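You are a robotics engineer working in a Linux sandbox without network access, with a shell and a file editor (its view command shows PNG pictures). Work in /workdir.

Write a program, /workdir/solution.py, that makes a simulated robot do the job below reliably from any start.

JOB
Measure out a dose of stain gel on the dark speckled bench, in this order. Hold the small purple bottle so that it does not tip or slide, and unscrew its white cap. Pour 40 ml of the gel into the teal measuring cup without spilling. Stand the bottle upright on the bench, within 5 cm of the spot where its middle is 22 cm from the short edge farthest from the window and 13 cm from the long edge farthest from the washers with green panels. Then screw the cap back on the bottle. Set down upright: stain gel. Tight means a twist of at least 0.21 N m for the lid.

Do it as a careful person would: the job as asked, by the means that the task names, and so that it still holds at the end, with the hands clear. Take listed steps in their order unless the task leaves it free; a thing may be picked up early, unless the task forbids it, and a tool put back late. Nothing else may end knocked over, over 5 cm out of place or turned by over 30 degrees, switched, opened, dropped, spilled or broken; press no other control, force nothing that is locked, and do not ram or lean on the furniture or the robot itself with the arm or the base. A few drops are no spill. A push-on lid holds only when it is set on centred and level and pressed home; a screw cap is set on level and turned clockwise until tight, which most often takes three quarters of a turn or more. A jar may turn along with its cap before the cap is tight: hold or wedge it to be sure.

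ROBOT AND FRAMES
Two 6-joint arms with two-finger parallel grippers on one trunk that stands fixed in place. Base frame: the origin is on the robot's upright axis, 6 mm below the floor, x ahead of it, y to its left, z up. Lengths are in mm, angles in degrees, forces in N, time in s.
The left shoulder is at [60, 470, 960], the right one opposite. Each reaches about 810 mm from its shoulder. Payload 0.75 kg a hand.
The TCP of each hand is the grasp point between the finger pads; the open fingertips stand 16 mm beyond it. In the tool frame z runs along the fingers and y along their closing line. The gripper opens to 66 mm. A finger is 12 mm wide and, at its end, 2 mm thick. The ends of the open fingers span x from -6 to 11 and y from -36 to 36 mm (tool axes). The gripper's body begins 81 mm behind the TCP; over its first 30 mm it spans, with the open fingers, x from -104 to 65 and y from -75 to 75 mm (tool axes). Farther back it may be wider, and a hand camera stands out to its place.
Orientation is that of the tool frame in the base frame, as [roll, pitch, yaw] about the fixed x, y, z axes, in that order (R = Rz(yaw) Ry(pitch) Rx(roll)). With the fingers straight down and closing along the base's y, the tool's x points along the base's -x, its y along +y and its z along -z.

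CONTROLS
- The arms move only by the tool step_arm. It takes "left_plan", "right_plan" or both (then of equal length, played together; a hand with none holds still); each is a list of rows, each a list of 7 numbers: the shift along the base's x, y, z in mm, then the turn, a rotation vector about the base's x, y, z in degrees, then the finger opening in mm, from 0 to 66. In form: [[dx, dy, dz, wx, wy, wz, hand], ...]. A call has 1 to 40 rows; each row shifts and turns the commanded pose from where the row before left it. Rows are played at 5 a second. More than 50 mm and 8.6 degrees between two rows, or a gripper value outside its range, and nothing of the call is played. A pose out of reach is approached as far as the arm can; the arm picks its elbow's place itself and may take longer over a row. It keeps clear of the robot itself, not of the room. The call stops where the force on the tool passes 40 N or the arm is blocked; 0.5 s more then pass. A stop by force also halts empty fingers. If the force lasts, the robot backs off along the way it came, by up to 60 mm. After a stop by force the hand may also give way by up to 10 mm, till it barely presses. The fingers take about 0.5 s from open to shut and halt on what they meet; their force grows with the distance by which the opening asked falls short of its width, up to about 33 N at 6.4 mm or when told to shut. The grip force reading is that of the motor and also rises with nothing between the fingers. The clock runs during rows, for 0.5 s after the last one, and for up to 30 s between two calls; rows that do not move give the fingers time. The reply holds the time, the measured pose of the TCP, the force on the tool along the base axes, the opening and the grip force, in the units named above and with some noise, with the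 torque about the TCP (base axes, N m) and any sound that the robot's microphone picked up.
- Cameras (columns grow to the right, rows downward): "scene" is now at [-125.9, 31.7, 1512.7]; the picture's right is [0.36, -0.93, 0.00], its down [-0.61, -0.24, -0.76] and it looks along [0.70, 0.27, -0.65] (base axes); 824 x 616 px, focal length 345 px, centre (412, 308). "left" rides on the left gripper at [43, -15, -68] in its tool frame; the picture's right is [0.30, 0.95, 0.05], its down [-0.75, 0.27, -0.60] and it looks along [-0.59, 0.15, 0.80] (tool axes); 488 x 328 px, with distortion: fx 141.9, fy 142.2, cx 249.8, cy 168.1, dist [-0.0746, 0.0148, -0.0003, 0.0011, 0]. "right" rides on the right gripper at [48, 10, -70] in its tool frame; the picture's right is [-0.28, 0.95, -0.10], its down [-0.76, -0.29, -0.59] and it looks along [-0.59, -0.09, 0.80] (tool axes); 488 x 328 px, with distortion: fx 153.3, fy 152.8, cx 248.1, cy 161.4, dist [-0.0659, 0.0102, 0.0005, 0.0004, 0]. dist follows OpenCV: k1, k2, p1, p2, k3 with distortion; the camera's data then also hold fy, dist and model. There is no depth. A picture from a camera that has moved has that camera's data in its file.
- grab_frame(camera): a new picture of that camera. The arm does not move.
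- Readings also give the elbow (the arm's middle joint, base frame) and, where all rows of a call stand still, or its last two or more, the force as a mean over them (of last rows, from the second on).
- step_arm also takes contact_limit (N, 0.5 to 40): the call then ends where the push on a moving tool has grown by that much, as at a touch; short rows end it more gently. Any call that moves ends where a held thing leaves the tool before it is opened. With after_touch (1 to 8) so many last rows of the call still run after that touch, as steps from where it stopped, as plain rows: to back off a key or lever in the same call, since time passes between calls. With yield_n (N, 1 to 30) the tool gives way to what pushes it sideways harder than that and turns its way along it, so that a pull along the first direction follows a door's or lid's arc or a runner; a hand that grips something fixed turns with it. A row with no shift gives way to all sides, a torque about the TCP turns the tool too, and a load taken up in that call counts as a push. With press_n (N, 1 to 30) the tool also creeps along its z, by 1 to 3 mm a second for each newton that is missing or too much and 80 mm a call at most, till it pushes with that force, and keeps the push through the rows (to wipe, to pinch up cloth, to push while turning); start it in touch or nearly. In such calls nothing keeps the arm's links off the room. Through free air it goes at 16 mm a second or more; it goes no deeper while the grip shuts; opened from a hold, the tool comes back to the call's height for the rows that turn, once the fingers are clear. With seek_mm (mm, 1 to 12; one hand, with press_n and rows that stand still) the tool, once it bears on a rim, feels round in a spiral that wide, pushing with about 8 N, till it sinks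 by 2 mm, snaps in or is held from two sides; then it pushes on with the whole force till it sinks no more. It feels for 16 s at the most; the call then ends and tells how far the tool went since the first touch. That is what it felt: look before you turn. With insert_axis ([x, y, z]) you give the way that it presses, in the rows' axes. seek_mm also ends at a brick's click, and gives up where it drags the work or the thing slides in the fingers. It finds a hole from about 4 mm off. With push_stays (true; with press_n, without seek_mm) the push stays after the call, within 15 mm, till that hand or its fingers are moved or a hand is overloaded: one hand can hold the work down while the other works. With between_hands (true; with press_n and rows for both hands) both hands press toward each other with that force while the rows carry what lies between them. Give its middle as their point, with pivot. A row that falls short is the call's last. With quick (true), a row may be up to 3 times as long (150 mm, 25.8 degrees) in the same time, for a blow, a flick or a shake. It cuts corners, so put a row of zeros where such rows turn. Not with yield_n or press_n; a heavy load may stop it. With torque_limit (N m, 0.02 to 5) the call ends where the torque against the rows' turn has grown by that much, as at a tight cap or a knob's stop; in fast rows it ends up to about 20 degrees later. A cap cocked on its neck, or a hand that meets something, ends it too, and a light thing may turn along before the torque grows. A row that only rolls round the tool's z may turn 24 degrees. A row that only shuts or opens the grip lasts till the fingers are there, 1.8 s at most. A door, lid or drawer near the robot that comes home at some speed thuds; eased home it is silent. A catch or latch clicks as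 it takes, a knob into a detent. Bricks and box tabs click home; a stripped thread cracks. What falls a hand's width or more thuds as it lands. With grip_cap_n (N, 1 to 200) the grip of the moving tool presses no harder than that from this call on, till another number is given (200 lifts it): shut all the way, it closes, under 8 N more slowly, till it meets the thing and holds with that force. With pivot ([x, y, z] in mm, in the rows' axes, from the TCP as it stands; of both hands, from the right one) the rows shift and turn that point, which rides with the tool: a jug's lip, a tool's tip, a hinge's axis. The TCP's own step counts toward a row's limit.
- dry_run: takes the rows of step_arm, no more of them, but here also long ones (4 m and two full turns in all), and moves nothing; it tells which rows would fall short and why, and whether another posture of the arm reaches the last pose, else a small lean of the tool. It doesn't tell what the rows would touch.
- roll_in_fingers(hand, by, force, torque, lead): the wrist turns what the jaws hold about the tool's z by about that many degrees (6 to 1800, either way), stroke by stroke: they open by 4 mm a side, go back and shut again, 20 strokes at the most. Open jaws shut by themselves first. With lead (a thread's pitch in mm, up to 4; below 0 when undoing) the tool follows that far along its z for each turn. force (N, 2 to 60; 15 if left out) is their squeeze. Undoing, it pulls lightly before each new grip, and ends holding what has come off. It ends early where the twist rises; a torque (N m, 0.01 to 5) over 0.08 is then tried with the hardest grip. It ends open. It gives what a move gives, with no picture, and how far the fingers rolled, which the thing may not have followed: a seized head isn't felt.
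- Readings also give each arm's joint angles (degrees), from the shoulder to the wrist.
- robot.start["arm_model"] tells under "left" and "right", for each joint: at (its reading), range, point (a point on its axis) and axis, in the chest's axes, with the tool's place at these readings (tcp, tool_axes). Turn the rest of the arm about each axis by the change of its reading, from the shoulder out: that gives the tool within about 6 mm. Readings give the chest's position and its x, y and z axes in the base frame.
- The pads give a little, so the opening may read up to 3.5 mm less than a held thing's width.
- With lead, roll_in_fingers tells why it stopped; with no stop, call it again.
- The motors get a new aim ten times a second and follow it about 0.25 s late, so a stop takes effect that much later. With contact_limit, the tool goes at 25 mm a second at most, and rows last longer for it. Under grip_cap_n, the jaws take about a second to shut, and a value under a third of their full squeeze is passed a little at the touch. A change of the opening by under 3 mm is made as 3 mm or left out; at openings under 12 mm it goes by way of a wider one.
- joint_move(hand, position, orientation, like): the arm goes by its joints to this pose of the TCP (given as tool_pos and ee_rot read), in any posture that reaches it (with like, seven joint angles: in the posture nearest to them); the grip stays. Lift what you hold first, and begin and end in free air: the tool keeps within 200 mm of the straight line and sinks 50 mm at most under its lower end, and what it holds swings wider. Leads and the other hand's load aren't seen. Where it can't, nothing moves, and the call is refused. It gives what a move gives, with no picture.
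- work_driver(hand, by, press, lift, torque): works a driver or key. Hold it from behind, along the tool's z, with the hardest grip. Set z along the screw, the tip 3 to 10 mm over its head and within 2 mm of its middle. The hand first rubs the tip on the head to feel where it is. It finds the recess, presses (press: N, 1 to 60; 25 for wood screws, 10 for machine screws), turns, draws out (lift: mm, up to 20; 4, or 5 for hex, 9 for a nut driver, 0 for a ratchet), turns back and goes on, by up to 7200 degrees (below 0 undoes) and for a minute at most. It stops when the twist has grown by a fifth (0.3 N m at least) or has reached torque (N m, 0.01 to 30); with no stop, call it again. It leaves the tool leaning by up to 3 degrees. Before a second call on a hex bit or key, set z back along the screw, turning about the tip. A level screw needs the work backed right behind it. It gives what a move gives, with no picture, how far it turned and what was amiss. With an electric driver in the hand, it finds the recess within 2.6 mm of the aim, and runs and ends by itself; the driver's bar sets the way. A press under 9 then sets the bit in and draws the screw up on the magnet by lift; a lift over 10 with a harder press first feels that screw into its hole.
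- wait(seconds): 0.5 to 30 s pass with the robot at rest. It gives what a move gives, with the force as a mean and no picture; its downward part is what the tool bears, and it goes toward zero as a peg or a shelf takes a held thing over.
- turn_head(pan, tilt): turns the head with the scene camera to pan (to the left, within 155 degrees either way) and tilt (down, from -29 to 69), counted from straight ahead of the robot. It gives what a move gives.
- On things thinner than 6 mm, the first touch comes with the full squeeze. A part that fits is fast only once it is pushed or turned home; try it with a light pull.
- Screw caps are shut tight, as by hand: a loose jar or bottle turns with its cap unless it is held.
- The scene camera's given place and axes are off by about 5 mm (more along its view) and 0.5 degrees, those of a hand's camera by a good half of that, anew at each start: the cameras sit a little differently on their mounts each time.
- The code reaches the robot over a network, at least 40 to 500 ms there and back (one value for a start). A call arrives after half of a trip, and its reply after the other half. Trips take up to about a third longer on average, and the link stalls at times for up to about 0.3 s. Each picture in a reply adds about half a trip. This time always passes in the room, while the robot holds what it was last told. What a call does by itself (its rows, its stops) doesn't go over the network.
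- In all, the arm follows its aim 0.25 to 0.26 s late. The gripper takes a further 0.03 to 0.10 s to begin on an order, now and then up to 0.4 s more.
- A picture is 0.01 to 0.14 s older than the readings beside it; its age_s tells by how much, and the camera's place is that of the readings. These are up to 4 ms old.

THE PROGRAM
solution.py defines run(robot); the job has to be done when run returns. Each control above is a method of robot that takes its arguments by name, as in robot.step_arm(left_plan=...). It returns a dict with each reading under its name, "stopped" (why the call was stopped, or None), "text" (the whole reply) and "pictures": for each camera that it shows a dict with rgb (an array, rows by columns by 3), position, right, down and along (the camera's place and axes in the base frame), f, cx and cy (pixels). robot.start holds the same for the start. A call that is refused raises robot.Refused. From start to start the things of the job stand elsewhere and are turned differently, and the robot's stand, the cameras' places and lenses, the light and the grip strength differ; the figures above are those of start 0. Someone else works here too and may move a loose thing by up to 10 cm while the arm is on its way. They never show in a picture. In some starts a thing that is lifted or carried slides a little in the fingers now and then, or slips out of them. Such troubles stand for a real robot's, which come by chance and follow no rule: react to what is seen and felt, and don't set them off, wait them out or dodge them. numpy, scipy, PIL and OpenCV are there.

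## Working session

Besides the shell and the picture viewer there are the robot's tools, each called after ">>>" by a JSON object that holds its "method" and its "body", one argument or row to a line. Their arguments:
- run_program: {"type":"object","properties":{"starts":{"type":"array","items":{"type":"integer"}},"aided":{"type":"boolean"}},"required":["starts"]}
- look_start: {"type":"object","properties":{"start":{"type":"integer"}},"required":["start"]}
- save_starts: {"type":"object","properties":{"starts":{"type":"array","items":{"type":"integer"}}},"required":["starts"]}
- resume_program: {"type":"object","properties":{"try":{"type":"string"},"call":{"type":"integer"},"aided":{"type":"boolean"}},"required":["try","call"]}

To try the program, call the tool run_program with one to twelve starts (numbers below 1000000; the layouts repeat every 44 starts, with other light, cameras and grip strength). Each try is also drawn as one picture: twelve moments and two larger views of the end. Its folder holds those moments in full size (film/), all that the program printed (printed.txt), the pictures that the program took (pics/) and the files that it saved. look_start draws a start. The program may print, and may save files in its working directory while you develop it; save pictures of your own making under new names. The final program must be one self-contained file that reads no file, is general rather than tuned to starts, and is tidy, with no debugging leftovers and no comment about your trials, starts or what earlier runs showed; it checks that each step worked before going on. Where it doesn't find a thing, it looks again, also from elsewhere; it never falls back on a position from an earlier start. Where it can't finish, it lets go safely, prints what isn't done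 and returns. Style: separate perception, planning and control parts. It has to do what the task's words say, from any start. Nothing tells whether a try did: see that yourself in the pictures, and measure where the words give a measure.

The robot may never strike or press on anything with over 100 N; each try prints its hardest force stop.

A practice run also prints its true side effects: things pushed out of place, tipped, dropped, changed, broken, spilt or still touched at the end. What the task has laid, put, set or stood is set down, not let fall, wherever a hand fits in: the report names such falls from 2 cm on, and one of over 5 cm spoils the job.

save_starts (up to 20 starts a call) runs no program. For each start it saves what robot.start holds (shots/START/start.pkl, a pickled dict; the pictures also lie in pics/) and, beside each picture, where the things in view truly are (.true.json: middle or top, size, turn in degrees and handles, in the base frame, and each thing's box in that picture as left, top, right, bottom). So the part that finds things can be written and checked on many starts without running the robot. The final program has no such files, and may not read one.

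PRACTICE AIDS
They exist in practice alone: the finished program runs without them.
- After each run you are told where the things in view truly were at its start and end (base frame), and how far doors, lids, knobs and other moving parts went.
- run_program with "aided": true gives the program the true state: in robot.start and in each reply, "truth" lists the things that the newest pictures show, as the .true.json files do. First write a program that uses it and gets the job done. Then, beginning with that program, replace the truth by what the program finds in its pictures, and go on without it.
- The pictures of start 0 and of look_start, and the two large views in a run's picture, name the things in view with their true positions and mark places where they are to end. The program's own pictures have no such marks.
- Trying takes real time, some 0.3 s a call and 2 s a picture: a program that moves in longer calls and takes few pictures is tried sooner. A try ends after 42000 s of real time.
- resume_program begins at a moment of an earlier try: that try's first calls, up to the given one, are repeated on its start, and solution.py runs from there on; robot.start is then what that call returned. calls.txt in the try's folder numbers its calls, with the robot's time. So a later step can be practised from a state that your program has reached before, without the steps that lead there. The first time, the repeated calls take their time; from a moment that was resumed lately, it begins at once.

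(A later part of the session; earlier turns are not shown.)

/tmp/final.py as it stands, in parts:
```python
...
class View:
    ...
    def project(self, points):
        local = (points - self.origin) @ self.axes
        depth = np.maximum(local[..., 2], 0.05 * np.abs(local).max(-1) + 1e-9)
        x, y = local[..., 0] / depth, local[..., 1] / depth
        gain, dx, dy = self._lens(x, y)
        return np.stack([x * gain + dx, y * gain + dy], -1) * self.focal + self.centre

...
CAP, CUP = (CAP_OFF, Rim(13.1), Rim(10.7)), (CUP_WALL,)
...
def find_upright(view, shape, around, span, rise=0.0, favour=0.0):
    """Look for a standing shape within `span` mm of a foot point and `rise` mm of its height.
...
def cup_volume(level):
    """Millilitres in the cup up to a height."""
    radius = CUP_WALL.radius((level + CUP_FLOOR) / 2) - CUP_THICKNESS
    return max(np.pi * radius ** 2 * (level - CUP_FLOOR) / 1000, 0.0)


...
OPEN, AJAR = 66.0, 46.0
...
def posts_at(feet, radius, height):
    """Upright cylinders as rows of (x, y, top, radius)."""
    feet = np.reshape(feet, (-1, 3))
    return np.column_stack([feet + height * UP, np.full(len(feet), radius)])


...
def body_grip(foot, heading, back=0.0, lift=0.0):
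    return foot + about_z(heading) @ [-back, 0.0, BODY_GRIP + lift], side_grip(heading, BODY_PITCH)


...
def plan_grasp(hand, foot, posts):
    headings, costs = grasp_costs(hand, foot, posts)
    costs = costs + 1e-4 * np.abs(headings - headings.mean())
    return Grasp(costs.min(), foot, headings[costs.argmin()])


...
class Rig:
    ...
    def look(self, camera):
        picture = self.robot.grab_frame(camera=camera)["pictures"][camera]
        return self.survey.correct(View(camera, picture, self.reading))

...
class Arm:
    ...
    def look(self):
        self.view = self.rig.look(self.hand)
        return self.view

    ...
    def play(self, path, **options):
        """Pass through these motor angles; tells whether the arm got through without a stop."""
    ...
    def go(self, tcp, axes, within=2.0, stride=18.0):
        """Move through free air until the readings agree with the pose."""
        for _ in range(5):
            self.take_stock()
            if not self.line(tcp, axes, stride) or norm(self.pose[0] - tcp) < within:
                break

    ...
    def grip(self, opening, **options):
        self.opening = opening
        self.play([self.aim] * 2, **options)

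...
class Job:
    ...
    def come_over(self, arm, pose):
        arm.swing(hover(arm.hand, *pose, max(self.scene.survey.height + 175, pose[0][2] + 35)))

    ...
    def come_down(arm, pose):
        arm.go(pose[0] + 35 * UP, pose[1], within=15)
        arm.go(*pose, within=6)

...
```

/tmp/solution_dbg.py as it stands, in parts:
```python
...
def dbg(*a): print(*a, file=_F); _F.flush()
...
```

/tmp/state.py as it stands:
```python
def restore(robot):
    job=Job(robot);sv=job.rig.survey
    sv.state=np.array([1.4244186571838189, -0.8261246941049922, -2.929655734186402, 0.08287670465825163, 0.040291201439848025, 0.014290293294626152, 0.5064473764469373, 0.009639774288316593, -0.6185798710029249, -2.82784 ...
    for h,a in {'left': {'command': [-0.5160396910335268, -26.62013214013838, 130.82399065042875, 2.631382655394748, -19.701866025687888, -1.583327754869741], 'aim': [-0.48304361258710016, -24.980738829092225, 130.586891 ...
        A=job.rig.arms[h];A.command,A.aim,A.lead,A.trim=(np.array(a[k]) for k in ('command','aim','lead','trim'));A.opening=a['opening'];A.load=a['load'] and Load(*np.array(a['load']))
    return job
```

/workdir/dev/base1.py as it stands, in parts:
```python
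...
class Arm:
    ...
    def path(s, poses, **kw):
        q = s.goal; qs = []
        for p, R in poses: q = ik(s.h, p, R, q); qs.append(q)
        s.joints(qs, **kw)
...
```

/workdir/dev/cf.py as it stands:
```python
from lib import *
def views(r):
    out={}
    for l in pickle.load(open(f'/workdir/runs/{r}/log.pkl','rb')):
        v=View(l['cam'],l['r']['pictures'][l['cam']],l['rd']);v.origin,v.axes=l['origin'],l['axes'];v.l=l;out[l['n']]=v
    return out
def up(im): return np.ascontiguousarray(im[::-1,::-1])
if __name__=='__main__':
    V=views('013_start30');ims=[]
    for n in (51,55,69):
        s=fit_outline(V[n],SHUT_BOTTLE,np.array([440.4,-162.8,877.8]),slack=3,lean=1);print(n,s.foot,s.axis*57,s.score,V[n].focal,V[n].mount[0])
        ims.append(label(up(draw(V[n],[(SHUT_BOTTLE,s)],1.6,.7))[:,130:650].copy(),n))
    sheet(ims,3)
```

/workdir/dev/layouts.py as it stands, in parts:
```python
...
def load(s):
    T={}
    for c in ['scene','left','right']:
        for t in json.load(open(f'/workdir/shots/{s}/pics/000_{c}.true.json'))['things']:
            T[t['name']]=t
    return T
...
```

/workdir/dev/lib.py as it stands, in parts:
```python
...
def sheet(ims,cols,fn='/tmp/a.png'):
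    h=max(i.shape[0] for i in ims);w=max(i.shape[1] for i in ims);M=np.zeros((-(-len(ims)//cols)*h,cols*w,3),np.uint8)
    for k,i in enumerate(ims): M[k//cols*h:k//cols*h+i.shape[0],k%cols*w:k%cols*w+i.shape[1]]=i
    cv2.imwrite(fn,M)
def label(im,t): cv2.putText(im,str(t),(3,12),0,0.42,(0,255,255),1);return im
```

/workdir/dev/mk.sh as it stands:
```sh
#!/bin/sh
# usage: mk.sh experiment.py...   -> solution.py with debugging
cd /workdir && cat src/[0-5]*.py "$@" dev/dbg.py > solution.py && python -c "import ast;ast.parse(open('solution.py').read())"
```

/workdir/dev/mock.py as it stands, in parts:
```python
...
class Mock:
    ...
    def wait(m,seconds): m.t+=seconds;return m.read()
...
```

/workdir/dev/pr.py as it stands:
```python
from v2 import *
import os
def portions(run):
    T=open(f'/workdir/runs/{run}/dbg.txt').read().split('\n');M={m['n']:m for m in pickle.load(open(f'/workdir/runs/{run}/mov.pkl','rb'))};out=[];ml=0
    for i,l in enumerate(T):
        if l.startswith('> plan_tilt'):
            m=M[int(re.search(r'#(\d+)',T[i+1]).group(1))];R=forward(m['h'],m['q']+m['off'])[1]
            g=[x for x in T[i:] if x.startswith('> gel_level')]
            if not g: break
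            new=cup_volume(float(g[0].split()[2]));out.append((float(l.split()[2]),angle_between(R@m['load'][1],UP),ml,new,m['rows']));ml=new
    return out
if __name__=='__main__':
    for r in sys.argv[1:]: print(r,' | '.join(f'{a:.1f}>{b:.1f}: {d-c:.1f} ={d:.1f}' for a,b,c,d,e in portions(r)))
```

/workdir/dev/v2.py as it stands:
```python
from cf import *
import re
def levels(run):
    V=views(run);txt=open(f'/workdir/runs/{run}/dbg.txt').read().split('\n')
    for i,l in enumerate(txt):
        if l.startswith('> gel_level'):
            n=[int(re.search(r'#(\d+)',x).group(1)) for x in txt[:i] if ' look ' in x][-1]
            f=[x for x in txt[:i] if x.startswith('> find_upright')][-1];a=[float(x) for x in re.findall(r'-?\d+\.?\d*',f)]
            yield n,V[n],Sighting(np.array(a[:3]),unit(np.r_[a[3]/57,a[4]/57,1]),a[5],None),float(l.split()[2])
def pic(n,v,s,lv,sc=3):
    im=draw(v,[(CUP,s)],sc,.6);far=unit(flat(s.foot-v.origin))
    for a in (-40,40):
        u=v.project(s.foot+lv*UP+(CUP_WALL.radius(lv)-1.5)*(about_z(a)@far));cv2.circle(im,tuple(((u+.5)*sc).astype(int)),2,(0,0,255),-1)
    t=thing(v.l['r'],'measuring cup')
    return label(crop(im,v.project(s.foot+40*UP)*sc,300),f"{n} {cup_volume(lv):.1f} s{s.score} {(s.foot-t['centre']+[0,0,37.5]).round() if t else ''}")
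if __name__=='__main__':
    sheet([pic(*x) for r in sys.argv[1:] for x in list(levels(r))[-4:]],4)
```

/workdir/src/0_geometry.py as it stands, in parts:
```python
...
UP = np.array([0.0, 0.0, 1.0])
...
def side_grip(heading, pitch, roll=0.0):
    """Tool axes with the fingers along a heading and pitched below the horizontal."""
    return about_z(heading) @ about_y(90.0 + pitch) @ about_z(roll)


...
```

>>> {"method": "run_program", "body": {
  "starts": [33,55,67,100,137,204,318,426,529,642,750,871],
  "aided": false
}}

```text
start 33: the program ran to its end; ended at 611 s after 344 calls; force stops 0; side effects: none; picture: runs/027_start33/film.png
truly, at the start (base frame, mm): stain gel bottle middle [535.0, -135.0, 950.0], turned 179.0 degrees; measuring cup middle [520.0, -234.0, 924.0], turned -21.0 degrees; folding bench top top [1157.0, 81.0, 886.0], turned -3.0 degrees; dolly peg middle [369.0, 411.0, 897.0], turned -3.0 degrees; dolly peg middle [368.0, 385.0, 897.0], turned -3.0 degrees; dolly peg middle [367.0, 359.0, 897.0], turned -3.0 degrees; spray bottle trigger middle [588.0, 416.0, 1112.0], turned to -0.0 degrees (shut 0.0, open 20.0); dolly peg middle [366.0, 333.0, 897.0], turned -3.0 degrees; lid middle [535.0, -135.0, 1008.0], turned -107.0 degrees; peg tray middle [419.0, 357.0, 904.0], turned -3.0 degrees; dolly peg middle [364.0, 307.0, 897.0], turned -3.0 degrees; dolly peg middle [474.0, 406.0, 897.0], turned 177.0 degrees; dolly peg middle [473.0, 380.0, 897.0], turned 177.0 degrees; dolly peg middle [472.0, 354.0, 897.0], turned 177.0 degrees; dolly peg middle [470.0, 328.0, 897.0], turned 177.0 degrees; dolly peg middle [469.0, 302.0, 897.0], turned 177.0 degrees
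truly, at the end (base frame, mm): stain gel bottle middle [451.0, -150.0, 950.0], turned -143.0 degrees; measuring cup middle [520.0, -234.0, 924.0], turned -21.0 degrees; folding bench top top [1157.0, 81.0, 886.0], turned -3.0 degrees; spray bottle trigger middle [588.0, 416.0, 1112.0], turned to -0.0 degrees (shut 0.0, open 20.0); spray bottle middle [625.0, 418.0, 1021.0], turned 2.0 degrees; dolly peg middle [474.0, 406.0, 897.0], turned 177.0 degrees; dolly peg middle [473.0, 380.0, 897.0], turned 177.0 degrees; dolly peg middle [472.0, 354.0, 897.0], turned 177.0 degrees; dolly peg middle [369.0, 411.0, 897.0], turned -3.0 degrees; peg tray middle [419.0, 357.0, 904.0], turned -3.0 degrees; lid middle [702.0, 268.0, 1077.0], turned 15.0 degrees; dolly peg middle [368.0, 385.0, 897.0], turned -3.0 degrees; dolly peg middle [470.0, 328.0, 897.0], turned 177.0 degrees; dolly peg middle [367.0, 359.0, 897.0], turned -3.0 degrees; dolly peg middle [469.0, 302.0, 897.0], turned 177.0 degrees; dolly peg middle [366.0, 333.0, 897.0], turned -3.0 degrees
truly, parts that move: spray bottle trigger turns from 0 (shut) to 20 (open) degrees: -0 at the start, -0 to -0 on the way, -0 at the end
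The cup holds about 39 ml.

start 55: the program ran to its end; ended at 562 s after 296 calls; force stops 0; side effects: none; picture: runs/027_start55/film.png
truly, at the start (base frame, mm): stain gel bottle middle [456.0, -539.0, 943.0], turned -11.0 degrees; measuring cup middle [425.0, -678.0, 917.0], turned -81.0 degrees; lid middle [456.0, -539.0, 1001.0], turned 63.0 degrees
truly, at the end (base frame, mm): stain gel bottle middle [473.0, -426.0, 943.0], turned 6.0 degrees; measuring cup middle [425.0, -678.0, 917.0], turned -81.0 degrees; folding bench top top [703.0, -1129.0, 879.0], turned -94.0 degrees; lid middle [473.0, -426.0, 1000.0], turned 26.0 degrees; detergent pod middle [652.0, -518.0, 893.0], turned -70.0 degrees; detergent pod middle [666.0, -565.0, 893.0], turned -67.0 degrees; detergent pod middle [703.0, -505.0, 893.0], turned -74.0 degrees; pod tub middle [695.0, -560.0, 902.0], turned -71.0 degrees; detergent pod middle [717.0, -557.0, 893.0], turned -73.0 degrees; detergent pod middle [690.0, -618.0, 893.0], turned -69.0 degrees; detergent pod middle [739.0, -602.0, 893.0], turned -68.0 degrees; yellow cleaning cloth middle [755.0, -358.0, 880.0], its own corners [[647.0, -431.0, 881.0], [843.0, -449.0, 880.0], [860.0, -292.0, 880.0], [664.0, -273.0, 880.0]], 100% lying open
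truly, parts that move: blank card drawer slides from 0 (shut) to 300 (open) mm: 36.7 at the start, 36.7 to 36.7 on the way, 36.7 at the end
The cup holds about 39 ml.

start 67: the program ran to its end; ended at 553 s after 321 calls; force stops 0; side effects: none; picture: runs/027_start67/film.png
truly, at the start (base frame, mm): stain gel bottle middle [463.0, -158.0, 945.0], turned -98.0 degrees; measuring cup middle [596.0, -488.0, 919.0], turned -7.0 degrees; folding bench top top [1137.0, -536.0, 881.0], turned -42.0 degrees; lid middle [463.0, -158.0, 1002.0], turned -39.0 degrees
truly, at the end (base frame, mm): stain gel bottle middle [451.0, -275.0, 945.0], turned -137.0 degrees; measuring cup middle [596.0, -488.0, 919.0], turned -7.0 degrees; folding bench top top [1137.0, -536.0, 881.0], turned -42.0 degrees; lid middle [451.0, -275.0, 1002.0], turned -147.0 degrees; sponge middle [808.0, -451.0, 898.0]
truly, parts that move: blank card drawer slides from 0 (shut) to 300 (open) mm: 0 at the start, 0 to 0 on the way, 0 at the end
The cup holds about 39 ml.

start 100: the program ran to its end; ended at 415 s after 279 calls; force stops 0; side effects: none; picture: runs/027_start100/film.png
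truly, at the start (base frame, mm): stain gel bottle middle [476.0, 77.0, 940.0], turned 70.0 degrees; measuring cup middle [671.0, 118.0, 914.0], turned 77.0 degrees; folding bench top top [1150.0, 297.0, 876.0], turned 4.0 degrees; lid middle [476.0, 77.0, 997.0], turned 104.0 degrees; yellow cleaning cloth middle [379.0, 246.0, 877.0], its own corners [[466.0, 148.0, 878.0], [458.0, 345.0, 878.0], [300.0, 341.0, 877.0], [307.0, 145.0, 877.0]], 100% lying open; dolly peg middle [353.0, 394.0, 887.0], turned 4.0 degrees; dolly peg middle [351.0, 420.0, 887.0], turned 4.0 degrees; detergent pod middle [557.0, 224.0, 890.0], turned 38.0 degrees; dolly peg middle [349.0, 446.0, 887.0], turned 4.0 degrees; detergent pod middle [588.0, 182.0, 890.0], turned 42.0 degrees; dolly peg middle [458.0, 402.0, 887.0], turned -176.0 degrees; peg tray middle [401.0, 450.0, 894.0], turned 4.0 degrees; dolly peg middle [347.0, 472.0, 887.0], turned 4.0 degrees; dolly peg middle [456.0, 428.0, 887.0], turned -176.0 degrees; detergent pod middle [600.0, 257.0, 890.0], turned 39.0 degrees; pod tub middle [612.0, 238.0, 899.0], turned 41.0 degrees
truly, at the end (base frame, mm): stain gel bottle middle [492.0, -23.0, 940.0], turned 46.0 degrees; measuring cup middle [671.0, 118.0, 914.0], turned 77.0 degrees; folding bench top top [1150.0, 297.0, 876.0], turned 4.0 degrees; lid middle [680.0, 431.0, 1067.0], turned 43.0 degrees; spray bottle middle [573.0, 591.0, 1011.0], turned 9.0 degrees; dolly peg middle [452.0, 480.0, 887.0], turned -176.0 degrees; dolly peg middle [454.0, 454.0, 887.0], turned -176.0 degrees; dolly peg middle [450.0, 505.0, 887.0], turned -176.0 degrees; dolly peg middle [456.0, 428.0, 887.0], turned -176.0 degrees; opened detergent bottle middle [680.0, 431.0,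 975.0], turned 43.0 degrees; dolly peg middle [458.0, 402.0, 887.0], turned -176.0 degrees; peg tray middle [401.0, 450.0, 894.0], turned 4.0 degrees; lid middle [788.0, 444.0, 1067.0], turned 31.0 degrees; dolly peg middle [347.0, 472.0, 887.0], turned 4.0 degrees; dolly peg middle [349.0, 446.0, 887.0], turned 4.0 degrees; dolly peg middle [345.0, 498.0, 887.0], turned 4.0 degrees
truly, parts that move: spray bottle trigger turns from 0 (shut) to 20 (open) degrees: -0 at the start, -0 to -0 on the way, -0 at the end
The cup holds about 39 ml.

start 137: the program ran to its end; ended at 429 s after 277 calls; force stops 0; side effects: none; picture: runs/027_start137/film.png
truly, at the start (base frame, mm): stain gel bottle middle [487.0, -112.0, 943.0], turned -143.0 degrees; measuring cup middle [605.0, -133.0, 916.0], turned -161.0 degrees; folding bench top top [1207.0, 62.0, 879.0], turned -7.0 degrees; lid middle [487.0, -112.0, 999.0], turned -143.0 degrees; dolly peg middle [445.0, 448.0, 890.0], turned -7.0 degrees; dolly peg middle [442.0, 422.0, 890.0], turned -7.0 degrees; dolly peg middle [439.0, 396.0, 890.0], turned -7.0 degrees; dolly peg middle [436.0, 370.0, 890.0], turned -7.0 degrees; dolly peg middle [432.0, 344.0, 890.0], turned -7.0 degrees; peg tray middle [491.0, 390.0, 896.0], turned -7.0 degrees; dolly peg middle [549.0, 435.0, 890.0], turned 173.0 degrees; dolly peg middle [546.0, 409.0, 890.0], turned 173.0 degrees; dolly peg middle [543.0, 383.0, 890.0], turned 173.0 degrees; dolly peg middle [540.0, 358.0, 890.0], turned 173.0 degrees; spray bottle trigger middle [675.0, 410.0, 1104.0], turned to -0.0 degrees (shut 0.0, open 20.0); dolly peg middle [537.0, 332.0, 890.0], turned 173.0 degrees
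truly, at the end (base frame, mm): stain gel bottle middle [495.0, -127.0, 943.0], turned -152.0 degrees; measuring cup middle [605.0, -133.0, 916.0], turned -161.0 degrees; folding bench top top [1207.0, 62.0, 879.0], turned -7.0 degrees; spray bottle trigger middle [675.0, 410.0, 1104.0], turned to -0.0 degrees (shut 0.0, open 20.0); dolly peg middle [445.0, 448.0, 890.0], turned -7.0 degrees; dolly peg middle [442.0, 422.0, 890.0], turned -7.0 degrees; spray bottle middle [703.0, 435.0, 1014.0], turned 42.0 degrees; dolly peg middle [439.0, 396.0, 890.0], turned -7.0 degrees; dolly peg middle [549.0, 435.0, 890.0], turned 173.0 degrees; peg tray middle [491.0, 390.0, 896.0], turned -7.0 degrees; dolly peg middle [546.0, 409.0, 890.0], turned 173.0 degrees; dolly peg middle [436.0, 370.0, 890.0], turned -7.0 degrees; dolly peg middle [543.0, 383.0, 890.0], turned 173.0 degrees; dolly peg middle [540.0, 358.0, 890.0], turned 173.0 degrees; dolly peg middle [432.0, 344.0, 890.0], turned -7.0 degrees; dolly peg middle [537.0, 332.0, 890.0], turned 173.0 degrees
truly, parts that move: spray bottle trigger turns from 0 (shut) to 20 (open) degrees: -0 at the start, -0 to -0 on the way, -0 at the end; blank card drawer slides from 0 (shut) to 300 (open) mm: 0 at the start, 0 to 0 on the way, 0 at the end
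The cup holds about 41 ml.

start 204: the program ran to its end; ended at 502 s after 282 calls; force stops 0; side effects: none; picture: runs/027_start204/film.png
truly, at the start (base frame, mm): stain gel bottle middle [446.0, -4.0, 941.0], turned 96.0 degrees; measuring cup middle [657.0, -136.0, 915.0], turned -170.0 degrees; folding bench top top [1225.0, 46.0, 877.0], turned -6.0 degrees; lid middle [446.0, -4.0, 998.0], turned 140.0 degrees; dolly peg middle [479.0, 396.0, 888.0], turned -5.0 degrees; dolly peg middle [477.0, 370.0, 888.0], turned -5.0 degrees; dolly peg middle [475.0, 344.0, 888.0], turned -5.0 degrees; dolly peg middle [472.0, 319.0, 888.0], turned -5.0 degrees; dolly peg middle [470.0, 293.0, 888.0], turned -5.0 degrees; peg tray middle [527.0, 340.0, 894.0], turned -5.0 degrees; spray bottle trigger middle [694.0, 468.0, 1102.0], turned to -0.0 degrees (shut 0.0, open 20.0); dolly peg middle [583.0, 388.0, 888.0], turned 175.0 degrees; dolly peg middle [581.0, 362.0, 888.0], turned 175.0 degrees; dolly peg middle [579.0, 336.0, 888.0], turned 175.0 degrees; dolly peg middle [577.0, 310.0, 888.0], turned 175.0 degrees; dolly peg middle [575.0, 284.0, 888.0], turned 175.0 degrees
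truly, at the end (base frame, mm): stain gel bottle middle [508.0, -138.0, 941.0], turned 88.0 degrees; measuring cup middle [657.0, -136.0, 915.0], turned -170.0 degrees; folding bench top top [1225.0, 46.0, 877.0], turned -6.0 degrees; spray bottle trigger middle [694.0, 468.0, 1102.0], turned to -0.0 degrees (shut 0.0, open 20.0); dolly peg middle [479.0, 396.0, 888.0], turned -5.0 degrees; dolly peg middle [477.0, 370.0, 888.0], turned -5.0 degrees; dolly peg middle [475.0, 344.0, 888.0], turned -5.0 degrees; spray bottle middle [715.0, 438.0, 1012.0], turned -56.0 degrees; dolly peg middle [583.0, 388.0, 888.0], turned 175.0 degrees; peg tray middle [527.0, 340.0, 894.0], turned -5.0 degrees; dolly peg middle [472.0, 319.0, 888.0], turned -5.0 degrees; dolly peg middle [581.0, 362.0, 888.0], turned 175.0 degrees; dolly peg middle [470.0, 293.0, 888.0], turned -5.0 degrees; dolly peg middle [579.0, 336.0, 888.0], turned 175.0 degrees; dolly peg middle [577.0, 310.0, 888.0], turned 175.0 degrees; dolly peg middle [575.0, 284.0, 888.0], turned 175.0 degrees
truly, parts that move: spray bottle trigger turns from 0 (shut) to 20 (open) degrees: -0 at the start, -0 to -0 on the way, -0 at the end; blank card drawer slides from 0 (shut) to 300 (open) mm: 51.3 at the start, 51.3 to 51.3 on the way, 51.3 at the end
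The cup holds about 39 ml.

start 318: the program ran to its end; ended at 489 s after 289 calls; force stops 0; side effects: none; picture: runs/027_start318/film.png
truly, at the start (base frame, mm): stain gel bottle middle [557.0, 148.0, 946.0], turned 146.0 degrees; measuring cup middle [690.0, 96.0, 920.0], turned -36.0 degrees; folding bench top top [1151.0, 258.0, 882.0], turned -2.0 degrees; yellow cleaning cloth middle [379.0, 289.0, 883.0], its own corners [[454.0, 183.0, 884.0], [468.0, 379.0, 883.0], [309.0, 392.0, 883.0], [296.0, 196.0, 883.0]], 100% lying open; lid middle [557.0, 148.0, 1003.0], turned -153.0 degrees; detergent pod middle [525.0, 290.0, 895.0], turned -35.0 degrees; dolly peg middle [397.0, 471.0, 893.0], turned 27.0 degrees; detergent pod middle [564.0, 259.0, 895.0], turned -32.0 degrees; dolly peg middle [385.0, 494.0, 893.0], turned 27.0 degrees; detergent pod middle [559.0, 330.0, 895.0], turned -39.0 degrees; pod tub middle [585.0, 280.0, 904.0], turned -36.0 degrees; dolly peg middle [373.0, 518.0, 893.0], turned 27.0 degrees; detergent pod middle [601.0, 295.0, 895.0], turned -38.0 degrees; detergent pod middle [613.0, 229.0, 895.0], turned -34.0 degrees; dolly peg middle [362.0, 541.0, 893.0], turned 27.0 degrees; dolly peg middle [350.0, 564.0, 893.0], turned 27.0 degrees
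truly, at the end (base frame, mm): stain gel bottle middle [453.0, 13.0, 946.0], turned 77.0 degrees; measuring cup middle [690.0, 96.0, 920.0], turned -36.0 degrees; folding bench top top [1151.0, 258.0, 882.0], turned -2.0 degrees; lid middle [699.0, 432.0, 1072.0], turned 5.0 degrees; spray bottle middle [614.0, 605.0, 1017.0], turned -51.0 degrees; dolly peg middle [491.0, 519.0, 893.0], turned -153.0 degrees; dolly peg middle [479.0, 542.0, 893.0], turned -153.0 degrees; dolly peg middle [397.0, 471.0, 893.0], turned 27.0 degrees; peg tray middle [420.0, 541.0, 899.0], turned 27.0 degrees; dolly peg middle [467.0, 565.0, 893.0], turned -153.0 degrees; dolly peg middle [385.0, 494.0, 893.0], turned 27.0 degrees; dolly peg middle [373.0, 518.0, 893.0], turned 27.0 degrees; dolly peg middle [455.0, 588.0, 893.0], turned -153.0 degrees; opened detergent bottle middle [699.0, 432.0, 981.0], turned 5.0 degrees; dolly peg middle [362.0, 541.0, 893.0], turned 27.0 degrees; dolly peg middle [444.0, 612.0, 893.0], turned -153.0 degrees
truly, parts that move: spray bottle trigger turns from 0 (shut) to 20 (open) degrees: -0 at the start, -0 to -0 on the way, -0 at the end; blank card drawer slides from 0 (shut) to 300 (open) mm: 51.9 at the start, 51.9 to 51.9 on the way, 51.9 at the end
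The cup holds about 40 ml.

start 426: the program ran to its end; ended at 522 s after 294 calls; force stops 0; side effects: none; picture: runs/027_start426/film.png
truly, at the start (base frame, mm): stain gel bottle middle [447.0, -158.0, 940.0], turned -52.0 degrees; measuring cup middle [732.0, -192.0, 914.0], turned 121.0 degrees; folding bench top top [1235.0, 74.0, 876.0], turned -4.0 degrees; lid middle [447.0, -158.0, 996.0], turned -52.0 degrees; dolly peg middle [467.0, 397.0, 887.0], turned -7.0 degrees; dolly peg middle [463.0, 371.0, 887.0], turned -7.0 degrees; dolly peg middle [460.0, 345.0, 887.0], turned -7.0 degrees; dolly peg middle [457.0, 320.0, 887.0], turned -7.0 degrees; dolly peg middle [454.0, 294.0, 887.0], turned -7.0 degrees; peg tray middle [512.0, 339.0, 893.0], turned -7.0 degrees; dolly peg middle [571.0, 384.0, 887.0], turned 173.0 degrees; dolly peg middle [567.0, 358.0, 887.0], turned 173.0 degrees; spray bottle trigger middle [695.0, 409.0, 1101.0], turned to -0.0 degrees (shut 0.0, open 20.0); dolly peg middle [564.0, 332.0, 887.0], turned 173.0 degrees; dolly peg middle [561.0, 307.0, 887.0], turned 173.0 degrees; dolly peg middle [558.0, 281.0, 887.0], turned 173.0 degrees
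truly, at the end (base frame, mm): stain gel bottle middle [527.0, -133.0, 940.0], turned -69.0 degrees; measuring cup middle [732.0, -192.0, 914.0], turned 121.0 degrees; folding bench top top [1235.0, 74.0, 876.0], turned -4.0 degrees; spray bottle trigger middle [695.0, 409.0, 1101.0], turned to -0.0 degrees (shut 0.0, open 20.0); dolly peg middle [467.0, 397.0, 887.0], turned -7.0 degrees; dolly peg middle [463.0, 371.0, 887.0], turned -7.0 degrees; dolly peg middle [460.0, 345.0, 887.0], turned -7.0 degrees; dolly peg middle [571.0, 384.0, 887.0], turned 173.0 degrees; spray bottle middle [721.0, 436.0, 1011.0], turned 46.0 degrees; peg tray middle [512.0, 339.0, 893.0], turned -7.0 degrees; dolly peg middle [457.0, 320.0, 887.0], turned -7.0 degrees; dolly peg middle [567.0, 358.0, 887.0], turned 173.0 degrees; dolly peg middle [564.0, 332.0, 887.0], turned 173.0 degrees; dolly peg middle [454.0, 294.0, 887.0], turned -7.0 degrees; dolly peg middle [561.0, 307.0, 887.0], turned 173.0 degrees; dolly peg middle [558.0, 281.0, 887.0], turned 173.0 degrees
truly, parts that move: spray bottle trigger turns from 0 (shut) to 20 (open) degrees: -0 at the start, -0 to -0 on the way, -0 at the end; blank card drawer slides from 0 (shut) to 300 (open) mm: 51.1 at the start, 51.1 to 51.1 on the way, 51.1 at the end
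The cup holds about 39 ml.

start 529: the program ran to its end; ended at 432 s after 273 calls; force stops 0; side effects: none; picture: runs/027_start529/film.png
truly, at the start (base frame, mm): stain gel bottle middle [453.0, -7.0, 939.0], turned -1.0 degrees; measuring cup middle [675.0, -76.0, 912.0], turned -56.0 degrees; folding bench top top [1259.0, -258.0, 875.0], turned -39.0 degrees; lid middle [453.0, -7.0, 995.0], turned -1.0 degrees
truly, at the end (base frame, mm): stain gel bottle middle [555.0, -35.0, 939.0], turned -9.0 degrees; measuring cup middle [675.0, -76.0, 912.0], turned -56.0 degrees; folding bench top top [1259.0, -258.0, 875.0], turned -39.0 degrees
truly, parts that move: blank card drawer slides from 0 (shut) to 300 (open) mm: 31.1 at the start, 31.1 to 31.1 on the way, 31.1 at the end
The cup holds about 39 ml.

start 642: the program ran to its end; ended at 548 s after 282 calls; force stops 0; side effects: none; picture: runs/027_start642/film.png
truly, at the start (base frame, mm): stain gel bottle middle [412.0, 75.0, 934.0], turned -1.0 degrees; measuring cup middle [641.0, -136.0, 908.0], turned -100.0 degrees; folding bench top top [1181.0, 162.0, 870.0], turned -4.0 degrees; lid middle [412.0, 75.0, 991.0], turned -1.0 degrees; yellow cleaning cloth middle [410.0, 215.0, 871.0], its own corners [[482.0, 107.0, 872.0], [501.0, 303.0, 872.0], [344.0, 320.0, 871.0], [324.0, 124.0, 871.0]], 100% lying open; dolly peg middle [391.0, 382.0, 881.0], turned 3.0 degrees; detergent pod middle [573.0, 192.0, 884.0], turned 14.0 degrees; dolly peg middle [389.0, 408.0, 881.0], turned 3.0 degrees; detergent pod middle [584.0, 141.0, 884.0], turned 18.0 degrees; dolly peg middle [388.0, 434.0, 881.0], turned 3.0 degrees
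truly, at the end (base frame, mm): stain gel bottle middle [480.0, -69.0, 934.0], turned -5.0 degrees; measuring cup middle [641.0, -136.0, 908.0], turned -100.0 degrees; folding bench top top [1181.0, 162.0, 870.0], turned -4.0 degrees; spray bottle trigger middle [605.0, 514.0, 1096.0], turned to -0.0 degrees (shut 0.0, open 20.0); spray bottle middle [642.0, 517.0, 1005.0], turned 5.0 degrees; dolly peg middle [491.0, 466.0, 881.0], turned -177.0 degrees; dolly peg middle [490.0, 492.0, 881.0], turned -177.0 degrees; dolly peg middle [493.0, 440.0, 881.0], turned -177.0 degrees; peg tray middle [440.0, 437.0, 888.0], turned 3.0 degrees; dolly peg middle [494.0, 414.0, 881.0], turned -177.0 degrees; dolly peg middle [386.0, 460.0, 881.0], turned 3.0 degrees; dolly peg middle [385.0, 486.0, 881.0], turned 3.0 degrees; dolly peg middle [496.0, 388.0, 881.0], turned -177.0 degrees; dolly peg middle [388.0, 434.0, 881.0], turned 3.0 degrees; lid middle [743.0, 337.0, 1061.0], turned 20.0 degrees; dolly peg middle [389.0, 408.0, 881.0], turned 3.0 degrees
truly, parts that move: spray bottle trigger turns from 0 (shut) to 20 (open) degrees: -0 at the start, -0 to -0 on the way, -0 at the end
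The cup holds about 39 ml.

start 750: the program ran to its end; ended at 447 s after 296 calls; force stops 0; side effects: none; picture: runs/027_start750/film.png
truly, at the start (base frame, mm): stain gel bottle middle [568.0, 116.0, 951.0], turned 12.0 degrees; measuring cup middle [626.0, -49.0, 925.0], turned -50.0 degrees; folding bench top top [1177.0, -226.0, 887.0], turned -41.0 degrees; lid middle [568.0, 116.0, 1007.0], turned 12.0 degrees; yellow cleaning cloth middle [600.0, 288.0, 888.0], its own corners [[591.0, 158.0, 889.0], [726.0, 301.0, 888.0], [612.0, 411.0, 888.0], [477.0, 268.0, 888.0]], 100% lying open
truly, at the end (base frame, mm): stain gel bottle middle [480.0, 22.0, 951.0], turned -18.0 degrees; measuring cup middle [626.0, -49.0, 925.0], turned -50.0 degrees; folding bench top top [1177.0, -226.0, 887.0], turned -41.0 degrees; yellow cleaning cloth middle [600.0, 288.0, 888.0], its own corners [[591.0, 158.0, 889.0], [726.0, 301.0, 888.0], [612.0, 411.0, 888.0], [477.0, 268.0, 888.0]], 100% lying open; dolly peg middle [722.0, 453.0, 898.0], turned -51.0 degrees; dolly peg middle [742.0, 470.0, 898.0], turned -51.0 degrees; dolly peg middle [762.0, 486.0, 898.0], turned -51.0 degrees; dolly peg middle [782.0, 503.0, 898.0], turned -51.0 degrees; peg tray middle [775.0, 429.0, 904.0], turned -51.0 degrees
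truly, parts that move: blank card drawer slides from 0 (shut) to 300 (open) mm: 30.4 at the start, 30.4 to 30.4 on the way, 30.4 at the end
The cup holds about 39 ml.

start 871: the program ran to its end; ended at 524 s after 310 calls; force stops 0; side effects: none; picture: runs/027_start871/film.png
truly, at the start (base frame, mm): stain gel bottle middle [467.0, -25.0, 941.0], turned 30.0 degrees; measuring cup middle [642.0, 133.0, 915.0], turned 158.0 degrees; folding bench top top [1154.0, 417.0, 878.0], turned 6.0 degrees; lid middle [467.0, -25.0, 998.0], turned 30.0 degrees; yellow cleaning cloth middle [386.0, 334.0, 878.0], its own corners [[476.0, 240.0, 879.0], [460.0, 436.0, 879.0], [302.0, 426.0, 878.0], [317.0, 229.0, 878.0]], 100% lying open; detergent pod middle [538.0, 265.0, 891.0], turned 25.0 degrees; detergent pod middle [559.0, 217.0, 891.0], turned 29.0 degrees; detergent pod middle [603.0, 238.0, 891.0], turned 32.0 degrees
truly, at the end (base frame, mm): stain gel bottle middle [487.0, 59.0, 941.0], turned 58.0 degrees; measuring cup middle [642.0, 133.0, 915.0], turned 158.0 degrees; folding bench top top [1154.0, 417.0, 878.0], turned 6.0 degrees; lid middle [690.0, 517.0, 1068.0], turned 59.0 degrees; spray bottle middle [570.0, 665.0, 1012.0], turned 25.0 degrees; dolly peg middle [436.0, 552.0, 888.0], turned -170.0 degrees; opened detergent bottle middle [690.0, 517.0, 976.0], turned 59.0 degrees; dolly peg middle [431.0, 578.0, 888.0], turned -170.0 degrees; dolly peg middle [427.0, 603.0, 888.0], turned -170.0 degrees; dolly peg middle [422.0, 629.0, 888.0], turned -170.0 degrees; peg tray middle [375.0, 594.0, 895.0], turned 10.0 degrees; dolly peg middle [332.0, 534.0, 888.0], turned 10.0 degrees; dolly peg middle [328.0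, 560.0, 888.0], turned 10.0 degrees; lid middle [798.0, 561.0, 1068.0], turned -52.0 degrees; yellow cleaning cloth middle [386.0, 334.0, 878.0], its own corners [[476.0, 240.0, 879.0], [460.0, 436.0, 879.0], [302.0, 426.0, 878.0], [317.0, 229.0, 878.0]], 100% lying open; dolly peg middle [418.0, 655.0, 888.0], turned -170.0 degrees
truly, parts that move: spray bottle trigger turns from 0 (shut) to 20 (open) degrees: -0 at the start, -0 to -0 on the way, -0 at the end; blank card drawer slides from 0 (shut) to 300 (open) mm: 53.6 at the start, 53.6 to 53.6 on the way, 53.6 at the end
The cup holds about 39 ml.
```

```bash
cd /workdir/dev; python sum.py 027; cat > goal.py <<'E'
import sys,numpy as np
for a in sys.argv[1:]:
    s,x,y,bx,by,yaw=map(float,a.split(','));c,n=np.cos(np.radians(yaw)),np.sin(np.radians(yaw))
    print(int(s),round(float(np.hypot(bx-680*c+270*n-x,by-680*n-270*c-y))),end=' | ')
E
python goal.py 33,451,-150,1157,81,-3 55,473,-426,703,-1129,-94 67,451,-275,1137,-536,-42 100,492,-23,1150,297,4 137,495,-127,1207,62,-7 204,508,-138,1225,46,-6 318,453,13,1151,258,-2 426,527,-133,1235,74,-4 529,555,-35,1259,-258,-39 642,480,-69,1181,162,-4 750,480,22,1177,-226,-41 871,487,59,1154,417,6
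cat > ends.py <<'E'
from v2 import *
ims=[]
for p in sorted(glob.glob(f'/workdir/runs/{sys.argv[1]}_*')):
    r=p.split('/')[-1];V=views(r);v=V[max(V)];S=pickle.load(open(p+'/survey.pkl','rb'));b=np.r_[S['state'][S['slots']['bottle']],S['state'][S['slots']['height']]]
    u=v.project(b+65*UP).astype(int);a=cv2.resize(v.rgb[u[1]-33:u[1]+33,u[0]-22:u[0]+22,::-1],(100,150),interpolation=cv2.INTER_CUBIC)
    n,v,s,lv=list(levels(r))[-1];c=cv2.resize(pic(n,v,s,lv)[30:270,30:270],(150,150),interpolation=cv2.INTER_AREA)
    ims.append(label(np.hstack([a,np.clip(c*1.5,0,255).astype(np.uint8)]),r[9:]+f' {cup_volume(lv):.0f}'))
sheet(ims,4)
E
python ends.py 027
```

```text
100 grasp 3 aside 1 aloft 0 pulls 1 seat 1 2 ml 0 0 19 26 34 37 39 tw 16 38 48 56 307deg
137 grasp 3 aside 1 aloft 0 pulls 2 seat 1 2 ml 0 0 14 29 36 41 tw 44 38 70 80 270deg
204 grasp 3 aside 1 aloft 0 pulls 1 seat 1 2 ml 0 0 24 32 36 38 39 39 tw 33 37 73 68 277deg
318 grasp 4 aside 1 aloft 0 pulls 1 seat 1 2 ml 0 10 31 31 31 tw 23 50 67 68 355deg
33 grasp 4 aside 1 aloft 0 pulls 1 seat 1 2 ml 0 8 24 34 38 38 39 39 tw 34 44 59 66 276deg
426 grasp 3 aside 1 aloft 0 pulls 2 seat 1 1 ml 0 17 29 36 39 39 tw 37 36 73 67 274deg
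529 grasp 3 aside 1 aloft 0 pulls 2 seat 1 4 ml 0 9 25 36 38 39 tw 34 44 73 75 301deg
55 grasp 2 aside 0 aloft 2 pulls 1 seat 1 2 ml 0 12 27 30 35 36 37 39 tw 33 35 68 66 292deg
642 grasp 3 aside 1 aloft 0 pulls 2 seat 1 2 ml 0 10 27 34 38 38 39 tw 38 37 73 76 291deg
67 grasp 3 aside 0 aloft 1 pulls 1 seat 1 2 ml 0 0 11 26 31 36 36 37 38 39 tw 42 45 88 81 293deg
750 grasp 4 aside 1 aloft 0 pulls 2 seat 1 3 ml 0 0 24 33 36 39 tw 39 36 67 78 293deg
871 grasp 3 aside 1 aloft 0 pulls 2 seat 1 2 ml 0 0 11 26 33 33 38 38 39 tw 14 23 56 51 301deg
33 13 | 55 10 | 67 7 | 100 4 | 137 6 | 204 18 | 318 9 | 426 18 | 529 7 | 642 10 | 750 9 | 871 26 | 
```

View /tmp/a.png

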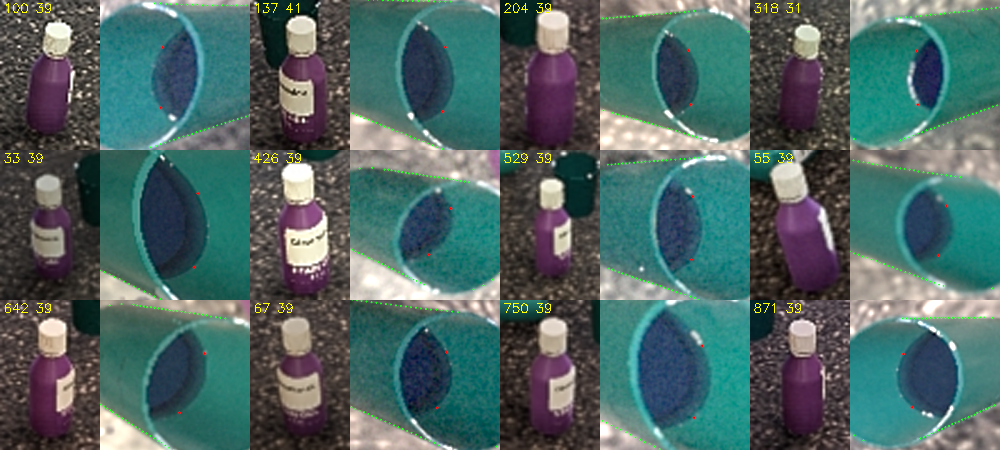

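```bash
cd /workdir/dev; python pr.py 027_start33 027_start318 027_start529 027_start642 027_start55 027_start871; grep -n "> read_dose\|> pour " -B4 ../runs/027_start318/dbg.txt | grep " look \|read_dose\|> pour " | tail -5; grep "#.* step" ../runs/027_start318/dbg.txt | awk '$1>="#200" && $1<="#215"' | cut -c1-70 | tail -5; cat > /tmp/x.py <<'E'
import sys; sys.path.insert(0,'/workdir/dev')
from pr import *
rows=[]
for r,a in (('027_start318',1),('022_start33',0),('027_start33',0)):
    ims=[]
    for n,v,s,lv in list(levels(r))[a:a+4]:
        u=v.project(s.foot+30*UP).astype(int); c=np.pad(v.rgb,((40,40),(40,40),(0,0)))[u[1]+8:u[1]+72,u[0]:u[0]+80].astype(float)
        c=np.clip(c*2.2,0,255).astype(np.uint8); ims.append(label(cv2.resize(c[...,::-1],None,fx=3,fy=3,interpolation=cv2.INTER_CUBIC),f'{n} {cup_volume(lv):.1f}'))
    rows.append(np.hstack(ims))
cv2.imwrite('/tmp/a.png',np.vstack(rows))
E
python /tmp/x.py
```

```text
027_start33 78.8>78.4: 0.0 =0.0 | 85.8>85.7: 7.7 =7.7 | 90.5>90.5: 16.4 =24.1 | 91.8>91.7: 9.7 =33.8 | 92.0>91.8: 4.3 =38.1 | 91.8>91.4: 0.0 =38.1 | 91.8>91.4: 0.4 =38.5 | 91.8>91.7: 0.9 =39.4
027_start318 78.8>79.1: 0.0 =0.0 | 86.2>86.8: 10.1 =10.1 | 91.0>91.2: 20.7 =30.8 | 90.8>90.9: 0.0 =30.8 | 91.0>91.2: 0.4 =31.3
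027_start529 78.8>78.5: 0.2 =0.2 | 85.8>85.6: 9.1 =9.3 | 90.0>90.0: 15.6 =24.9 | 91.2>90.9: 11.0 =36.0 | 90.8>90.7: 2.2 =38.1 | 91.0>90.7: 1.3 =39.4
027_start642 78.8>78.4: 0.0 =0.0 | 85.8>85.5: 9.7 =9.7 | 89.8>89.7: 17.7 =27.5 | 90.2>90.2: 6.8 =34.2 | 90.8>90.3: 3.4 =37.7 | 90.5>90.3: 0.4 =38.1 | 90.8>90.7: 0.9 =39.0
027_start55 78.8>78.2: 0.2 =0.2 | 85.5>85.3: 11.6 =11.8 | 89.0>88.6: 14.9 =26.6 | 89.5>88.9: 3.8 =30.4 | 90.2>89.5: 4.3 =34.7 | 90.2>89.9: 0.9 =35.5 | 90.8>90.1: 1.3 =36.8 | 90.8>90.8: 2.6 =39.4
027_start871 78.8>77.8: 0.0 =0.0 | 85.0>84.9: 0.0 =0.0 | 92.0>91.7: 10.5 =10.5 | 94.5>94.5: 15.6 =26.2 | 95.2>94.7: 6.3 =32.5 | 95.8>95.3: 0.9 =33.4 | 96.0>95.6: 4.3 =37.7 | 96.2>96.0: 0.4 =38.1 | 96.5>96.0: 1.3 =39.4
322:> read_dose [691.4  95.5 882.2] 
344:> read_dose [691.3  95.2 881.8] 
365:> read_dose [691.5  95.6 882.3] 
386:> read_dose [691.5  95.3 882. ] 
387:> pour None T4066
  #209 step2 t=363.2 l p=[456.5   2.1 946.1] e=[-0.5  0.2 -1.5] er=[0.
  #210 step2 t=364.4 l p=[456.6   2.  943.7] e=[-0.4  0.2  0.1] er=[-0
  #211 step2 t=365.4 l p=[456.9   1.8 943.7] e=[-0.1 -0.1  4.1] er=[-0
  #212 step1 t=366.4 l p=[456.9   1.8 943.6] e=[-0.  -0.  -0.1] er=[ 0
  #213 step2 t=367.6 l p=[457.    1.8 943.7] e=[ 0.1 -0.   0. ] er=[ 0
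```

View /tmp/a.png

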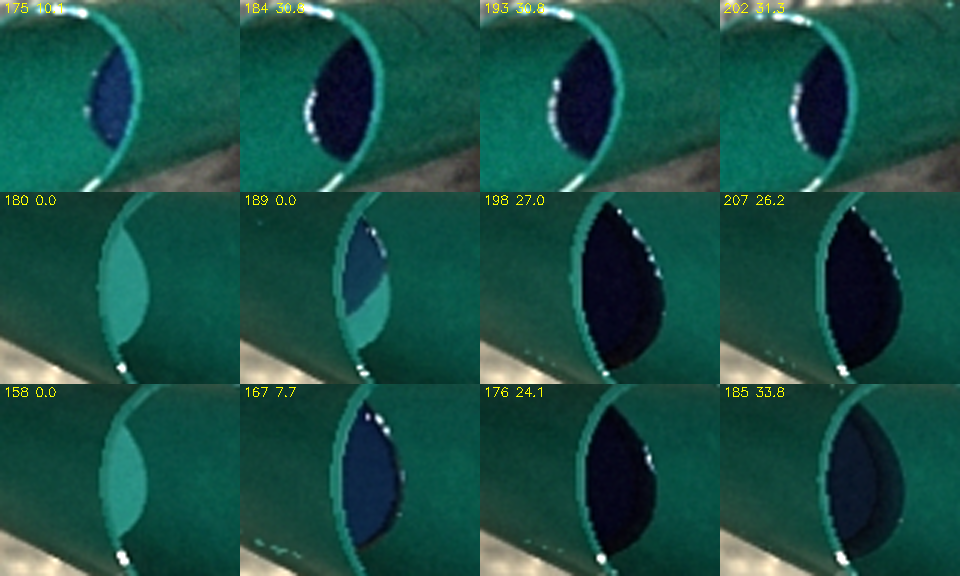

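```bash
cd /workdir/dev; tail -2 ../runs/027_start318/calls.txt; python res.py 027_start318 289; cat > exp_empty.py <<'E'

def run(robot):
    global BODY_GRIP, BODY_PITCH
    BODY_GRIP, BODY_PITCH = 28.0, 22.0
    job=restore(robot); sc=job.scene; cup=sc.cup; posts=posts_at(sc.bottle,25.,135.)
    arm=min(job.rig.arms.values(), key=lambda a: plan_grasp(a.hand,cup,posts).cost); plan=plan_grasp(arm.hand,cup,posts); dbg(plan)
    ready=body_grip(cup,plan.heading,62,8); arm.opening=OPEN; arm.load=None
    job.come_over(arm,ready); job.come_down(arm,ready)
    seen=find_upright(arm.look(),CUP,cup,24,6); cup=cup if seen is None else seen.foot
    arm.go(*body_grip(cup,plan.heading,50)); arm.go(*body_grip(cup,plan.heading,-4),stride=8)
    arm.grip(0.0,grip_cap_n=25.)
    tcp,axes=arm.pose; arm.go(tcp+70*UP,side_grip(plan.heading,10),within=15,stride=8)
    sign=-np.sign(arm.aim[5]); start=arm.aim
    arm.play([start+sign*a*np.eye(6)[5] for a in np.arange(5,160,5.)])
    robot.wait(seconds=6); print('width',arm.width)
E
cd ..; sh dev/mk.sh /tmp/state.py dev/exp_empty.py
```

```text
288 488.4 s turn_head
289 488.7 s grab_frame
```

>>> {"method": "resume_program", "body": {
  "try": "027_start318",
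  "call": 289,
  "aided": false
}}

```text
start 318: the program ran to its end; ended at 533 s after 24 calls; force stops 0; side effects: measure tipped; spilled 37 ml or g; measure was pushed out of place; pod tub was pushed out of place; measure is still touched; something was spilt; picture: runs/028_start318/film.png
truly, at the start (base frame, mm): stain gel bottle middle [557.0, 148.0, 946.0], turned 146.0 degrees; measuring cup middle [690.0, 96.0, 920.0], turned -36.0 degrees; folding bench top top [1151.0, 258.0, 882.0], turned -2.0 degrees; yellow cleaning cloth middle [379.0, 289.0, 883.0], its own corners [[454.0, 183.0, 884.0], [468.0, 379.0, 883.0], [309.0, 392.0, 883.0], [296.0, 196.0, 883.0]], 100% lying open; lid middle [557.0, 148.0, 1003.0], turned -153.0 degrees; detergent pod middle [525.0, 290.0, 895.0], turned -35.0 degrees; dolly peg middle [397.0, 471.0, 893.0], turned 27.0 degrees; detergent pod middle [564.0, 259.0, 895.0], turned -32.0 degrees; dolly peg middle [385.0, 494.0, 893.0], turned 27.0 degrees; detergent pod middle [559.0, 330.0, 895.0], turned -39.0 degrees; pod tub middle [585.0, 280.0, 904.0], turned -36.0 degrees; dolly peg middle [373.0, 518.0, 893.0], turned 27.0 degrees; detergent pod middle [601.0, 295.0, 895.0], turned -38.0 degrees; detergent pod middle [613.0, 229.0, 895.0], turned -34.0 degrees; dolly peg middle [362.0, 541.0, 893.0], turned 27.0 degrees; dolly peg middle [350.0, 564.0, 893.0], turned 27.0 degrees
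truly, at the end (base frame, mm): stain gel bottle middle [453.0, 13.0, 946.0], turned 77.0 degrees; measuring cup middle [704.0, 91.0, 1004.0], turned -78.0 degrees; folding bench top top [1151.0, 258.0, 882.0], turned -2.0 degrees; detergent pod middle [691.0, 221.0, 895.0], turned -33.0 degrees; detergent pod middle [608.0, 213.0, 895.0], turned -33.0 degrees; pod tub middle [626.0, 234.0, 904.0], turned -37.0 degrees; detergent pod middle [646.0, 248.0, 895.0], turned -39.0 degrees; sponge middle [834.0, 219.0, 898.0]; detergent pod middle [570.0, 244.0, 895.0], turned -36.0 degrees; detergent pod middle [605.0, 282.0, 895.0], turned -40.0 degrees; lid middle [453.0, 13.0, 1002.0], turned 123.0 degrees; blank card drawer middle [599.0, -33.0, 719.0], slid to 51.9 (shut 0.0, open 300.0); opened detergent bottle middle [699.0, 432.0, 981.0], turned 5.0 degrees; lid middle [699.0, 432.0, 1072.0], turned 5.0 degrees; opened softener bottle middle [796.0, 447.0, 981.0], turned 39.0 degrees; lid middle [796.0, 447.0, 1072.0], turned 39.0 degrees
truly, parts that move: blank card drawer slides from 0 (shut) to 300 (open) mm: 51.9 at the start, 51.9 to 51.9 on the way, 51.9 at the end
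width 56.8
```

```bash
cd /workdir/dev; python res.py 027_start529 273; cd ..; sh dev/mk.sh /tmp/state.py dev/exp_empty.py
```

```text
(no output)
```

>>> {"method": "resume_program", "body": {
  "try": "027_start529",
  "call": 273,
  "aided": false
}}

```text
start 529: the program ran to its end; ended at 467 s after 20 calls; force stops 0; side effects: measure tipped; spilled 37 ml or g; measure was pushed out of place; measure is still touched; something was spilt; picture: runs/029_start529/film.png
truly, at the start (base frame, mm): stain gel bottle middle [453.0, -7.0, 939.0], turned -1.0 degrees; measuring cup middle [675.0, -76.0, 912.0], turned -56.0 degrees; folding bench top top [1259.0, -258.0, 875.0], turned -39.0 degrees; lid middle [453.0, -7.0, 995.0], turned -1.0 degrees
truly, at the end (base frame, mm): stain gel bottle middle [555.0, -35.0, 939.0], turned -9.0 degrees; measuring cup middle [671.0, -80.0, 969.0], turned 157.0 degrees; folding bench top top [1259.0, -258.0, 875.0], turned -39.0 degrees; lid middle [555.0, -35.0, 995.0], turned 27.0 degrees; detergent pod middle [836.0, 52.0, 888.0], turned 21.0 degrees; pod tub middle [832.0, 81.0, 897.0], turned 17.0 degrees; detergent pod middle [830.0, 104.0, 888.0], turned 15.0 degrees; blank card drawer middle [657.0, -141.0, 712.0], slid to 31.1 (shut 0.0, open 300.0); detergent pod middle [890.0, 74.0, 888.0], turned 20.0 degrees; detergent pod middle [876.0, 124.0, 888.0], turned 21.0 degrees; sponge middle [955.0, -140.0, 891.0]; laundry card middle [588.0, -141.0, 689.0], turned -25.0 degrees; yellow cleaning cloth middle [662.0, 232.0, 876.0], its own corners [[658.0, 102.0, 876.0], [788.0, 250.0, 876.0], [670.0, 357.0, 876.0], [540.0, 208.0, 876.0]], 100% lying open; opened detergent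 bottle middle [1018.0, 146.0, 974.0], turned -6.0 degrees; lid middle [1018.0, 146.0, 1065.0], turned -6.0 degrees
truly, parts that move: blank card drawer slides from 0 (shut) to 300 (open) mm: 31.1 at the start, 31.1 to 31.1 on the way, 31.1 at the end
width 54.3
```

```bash
cd /workdir/dev; python res.py 027_start67 321; cd ..; sh dev/mk.sh /tmp/state.py dev/exp_empty.py
```

```text
(no output)
```

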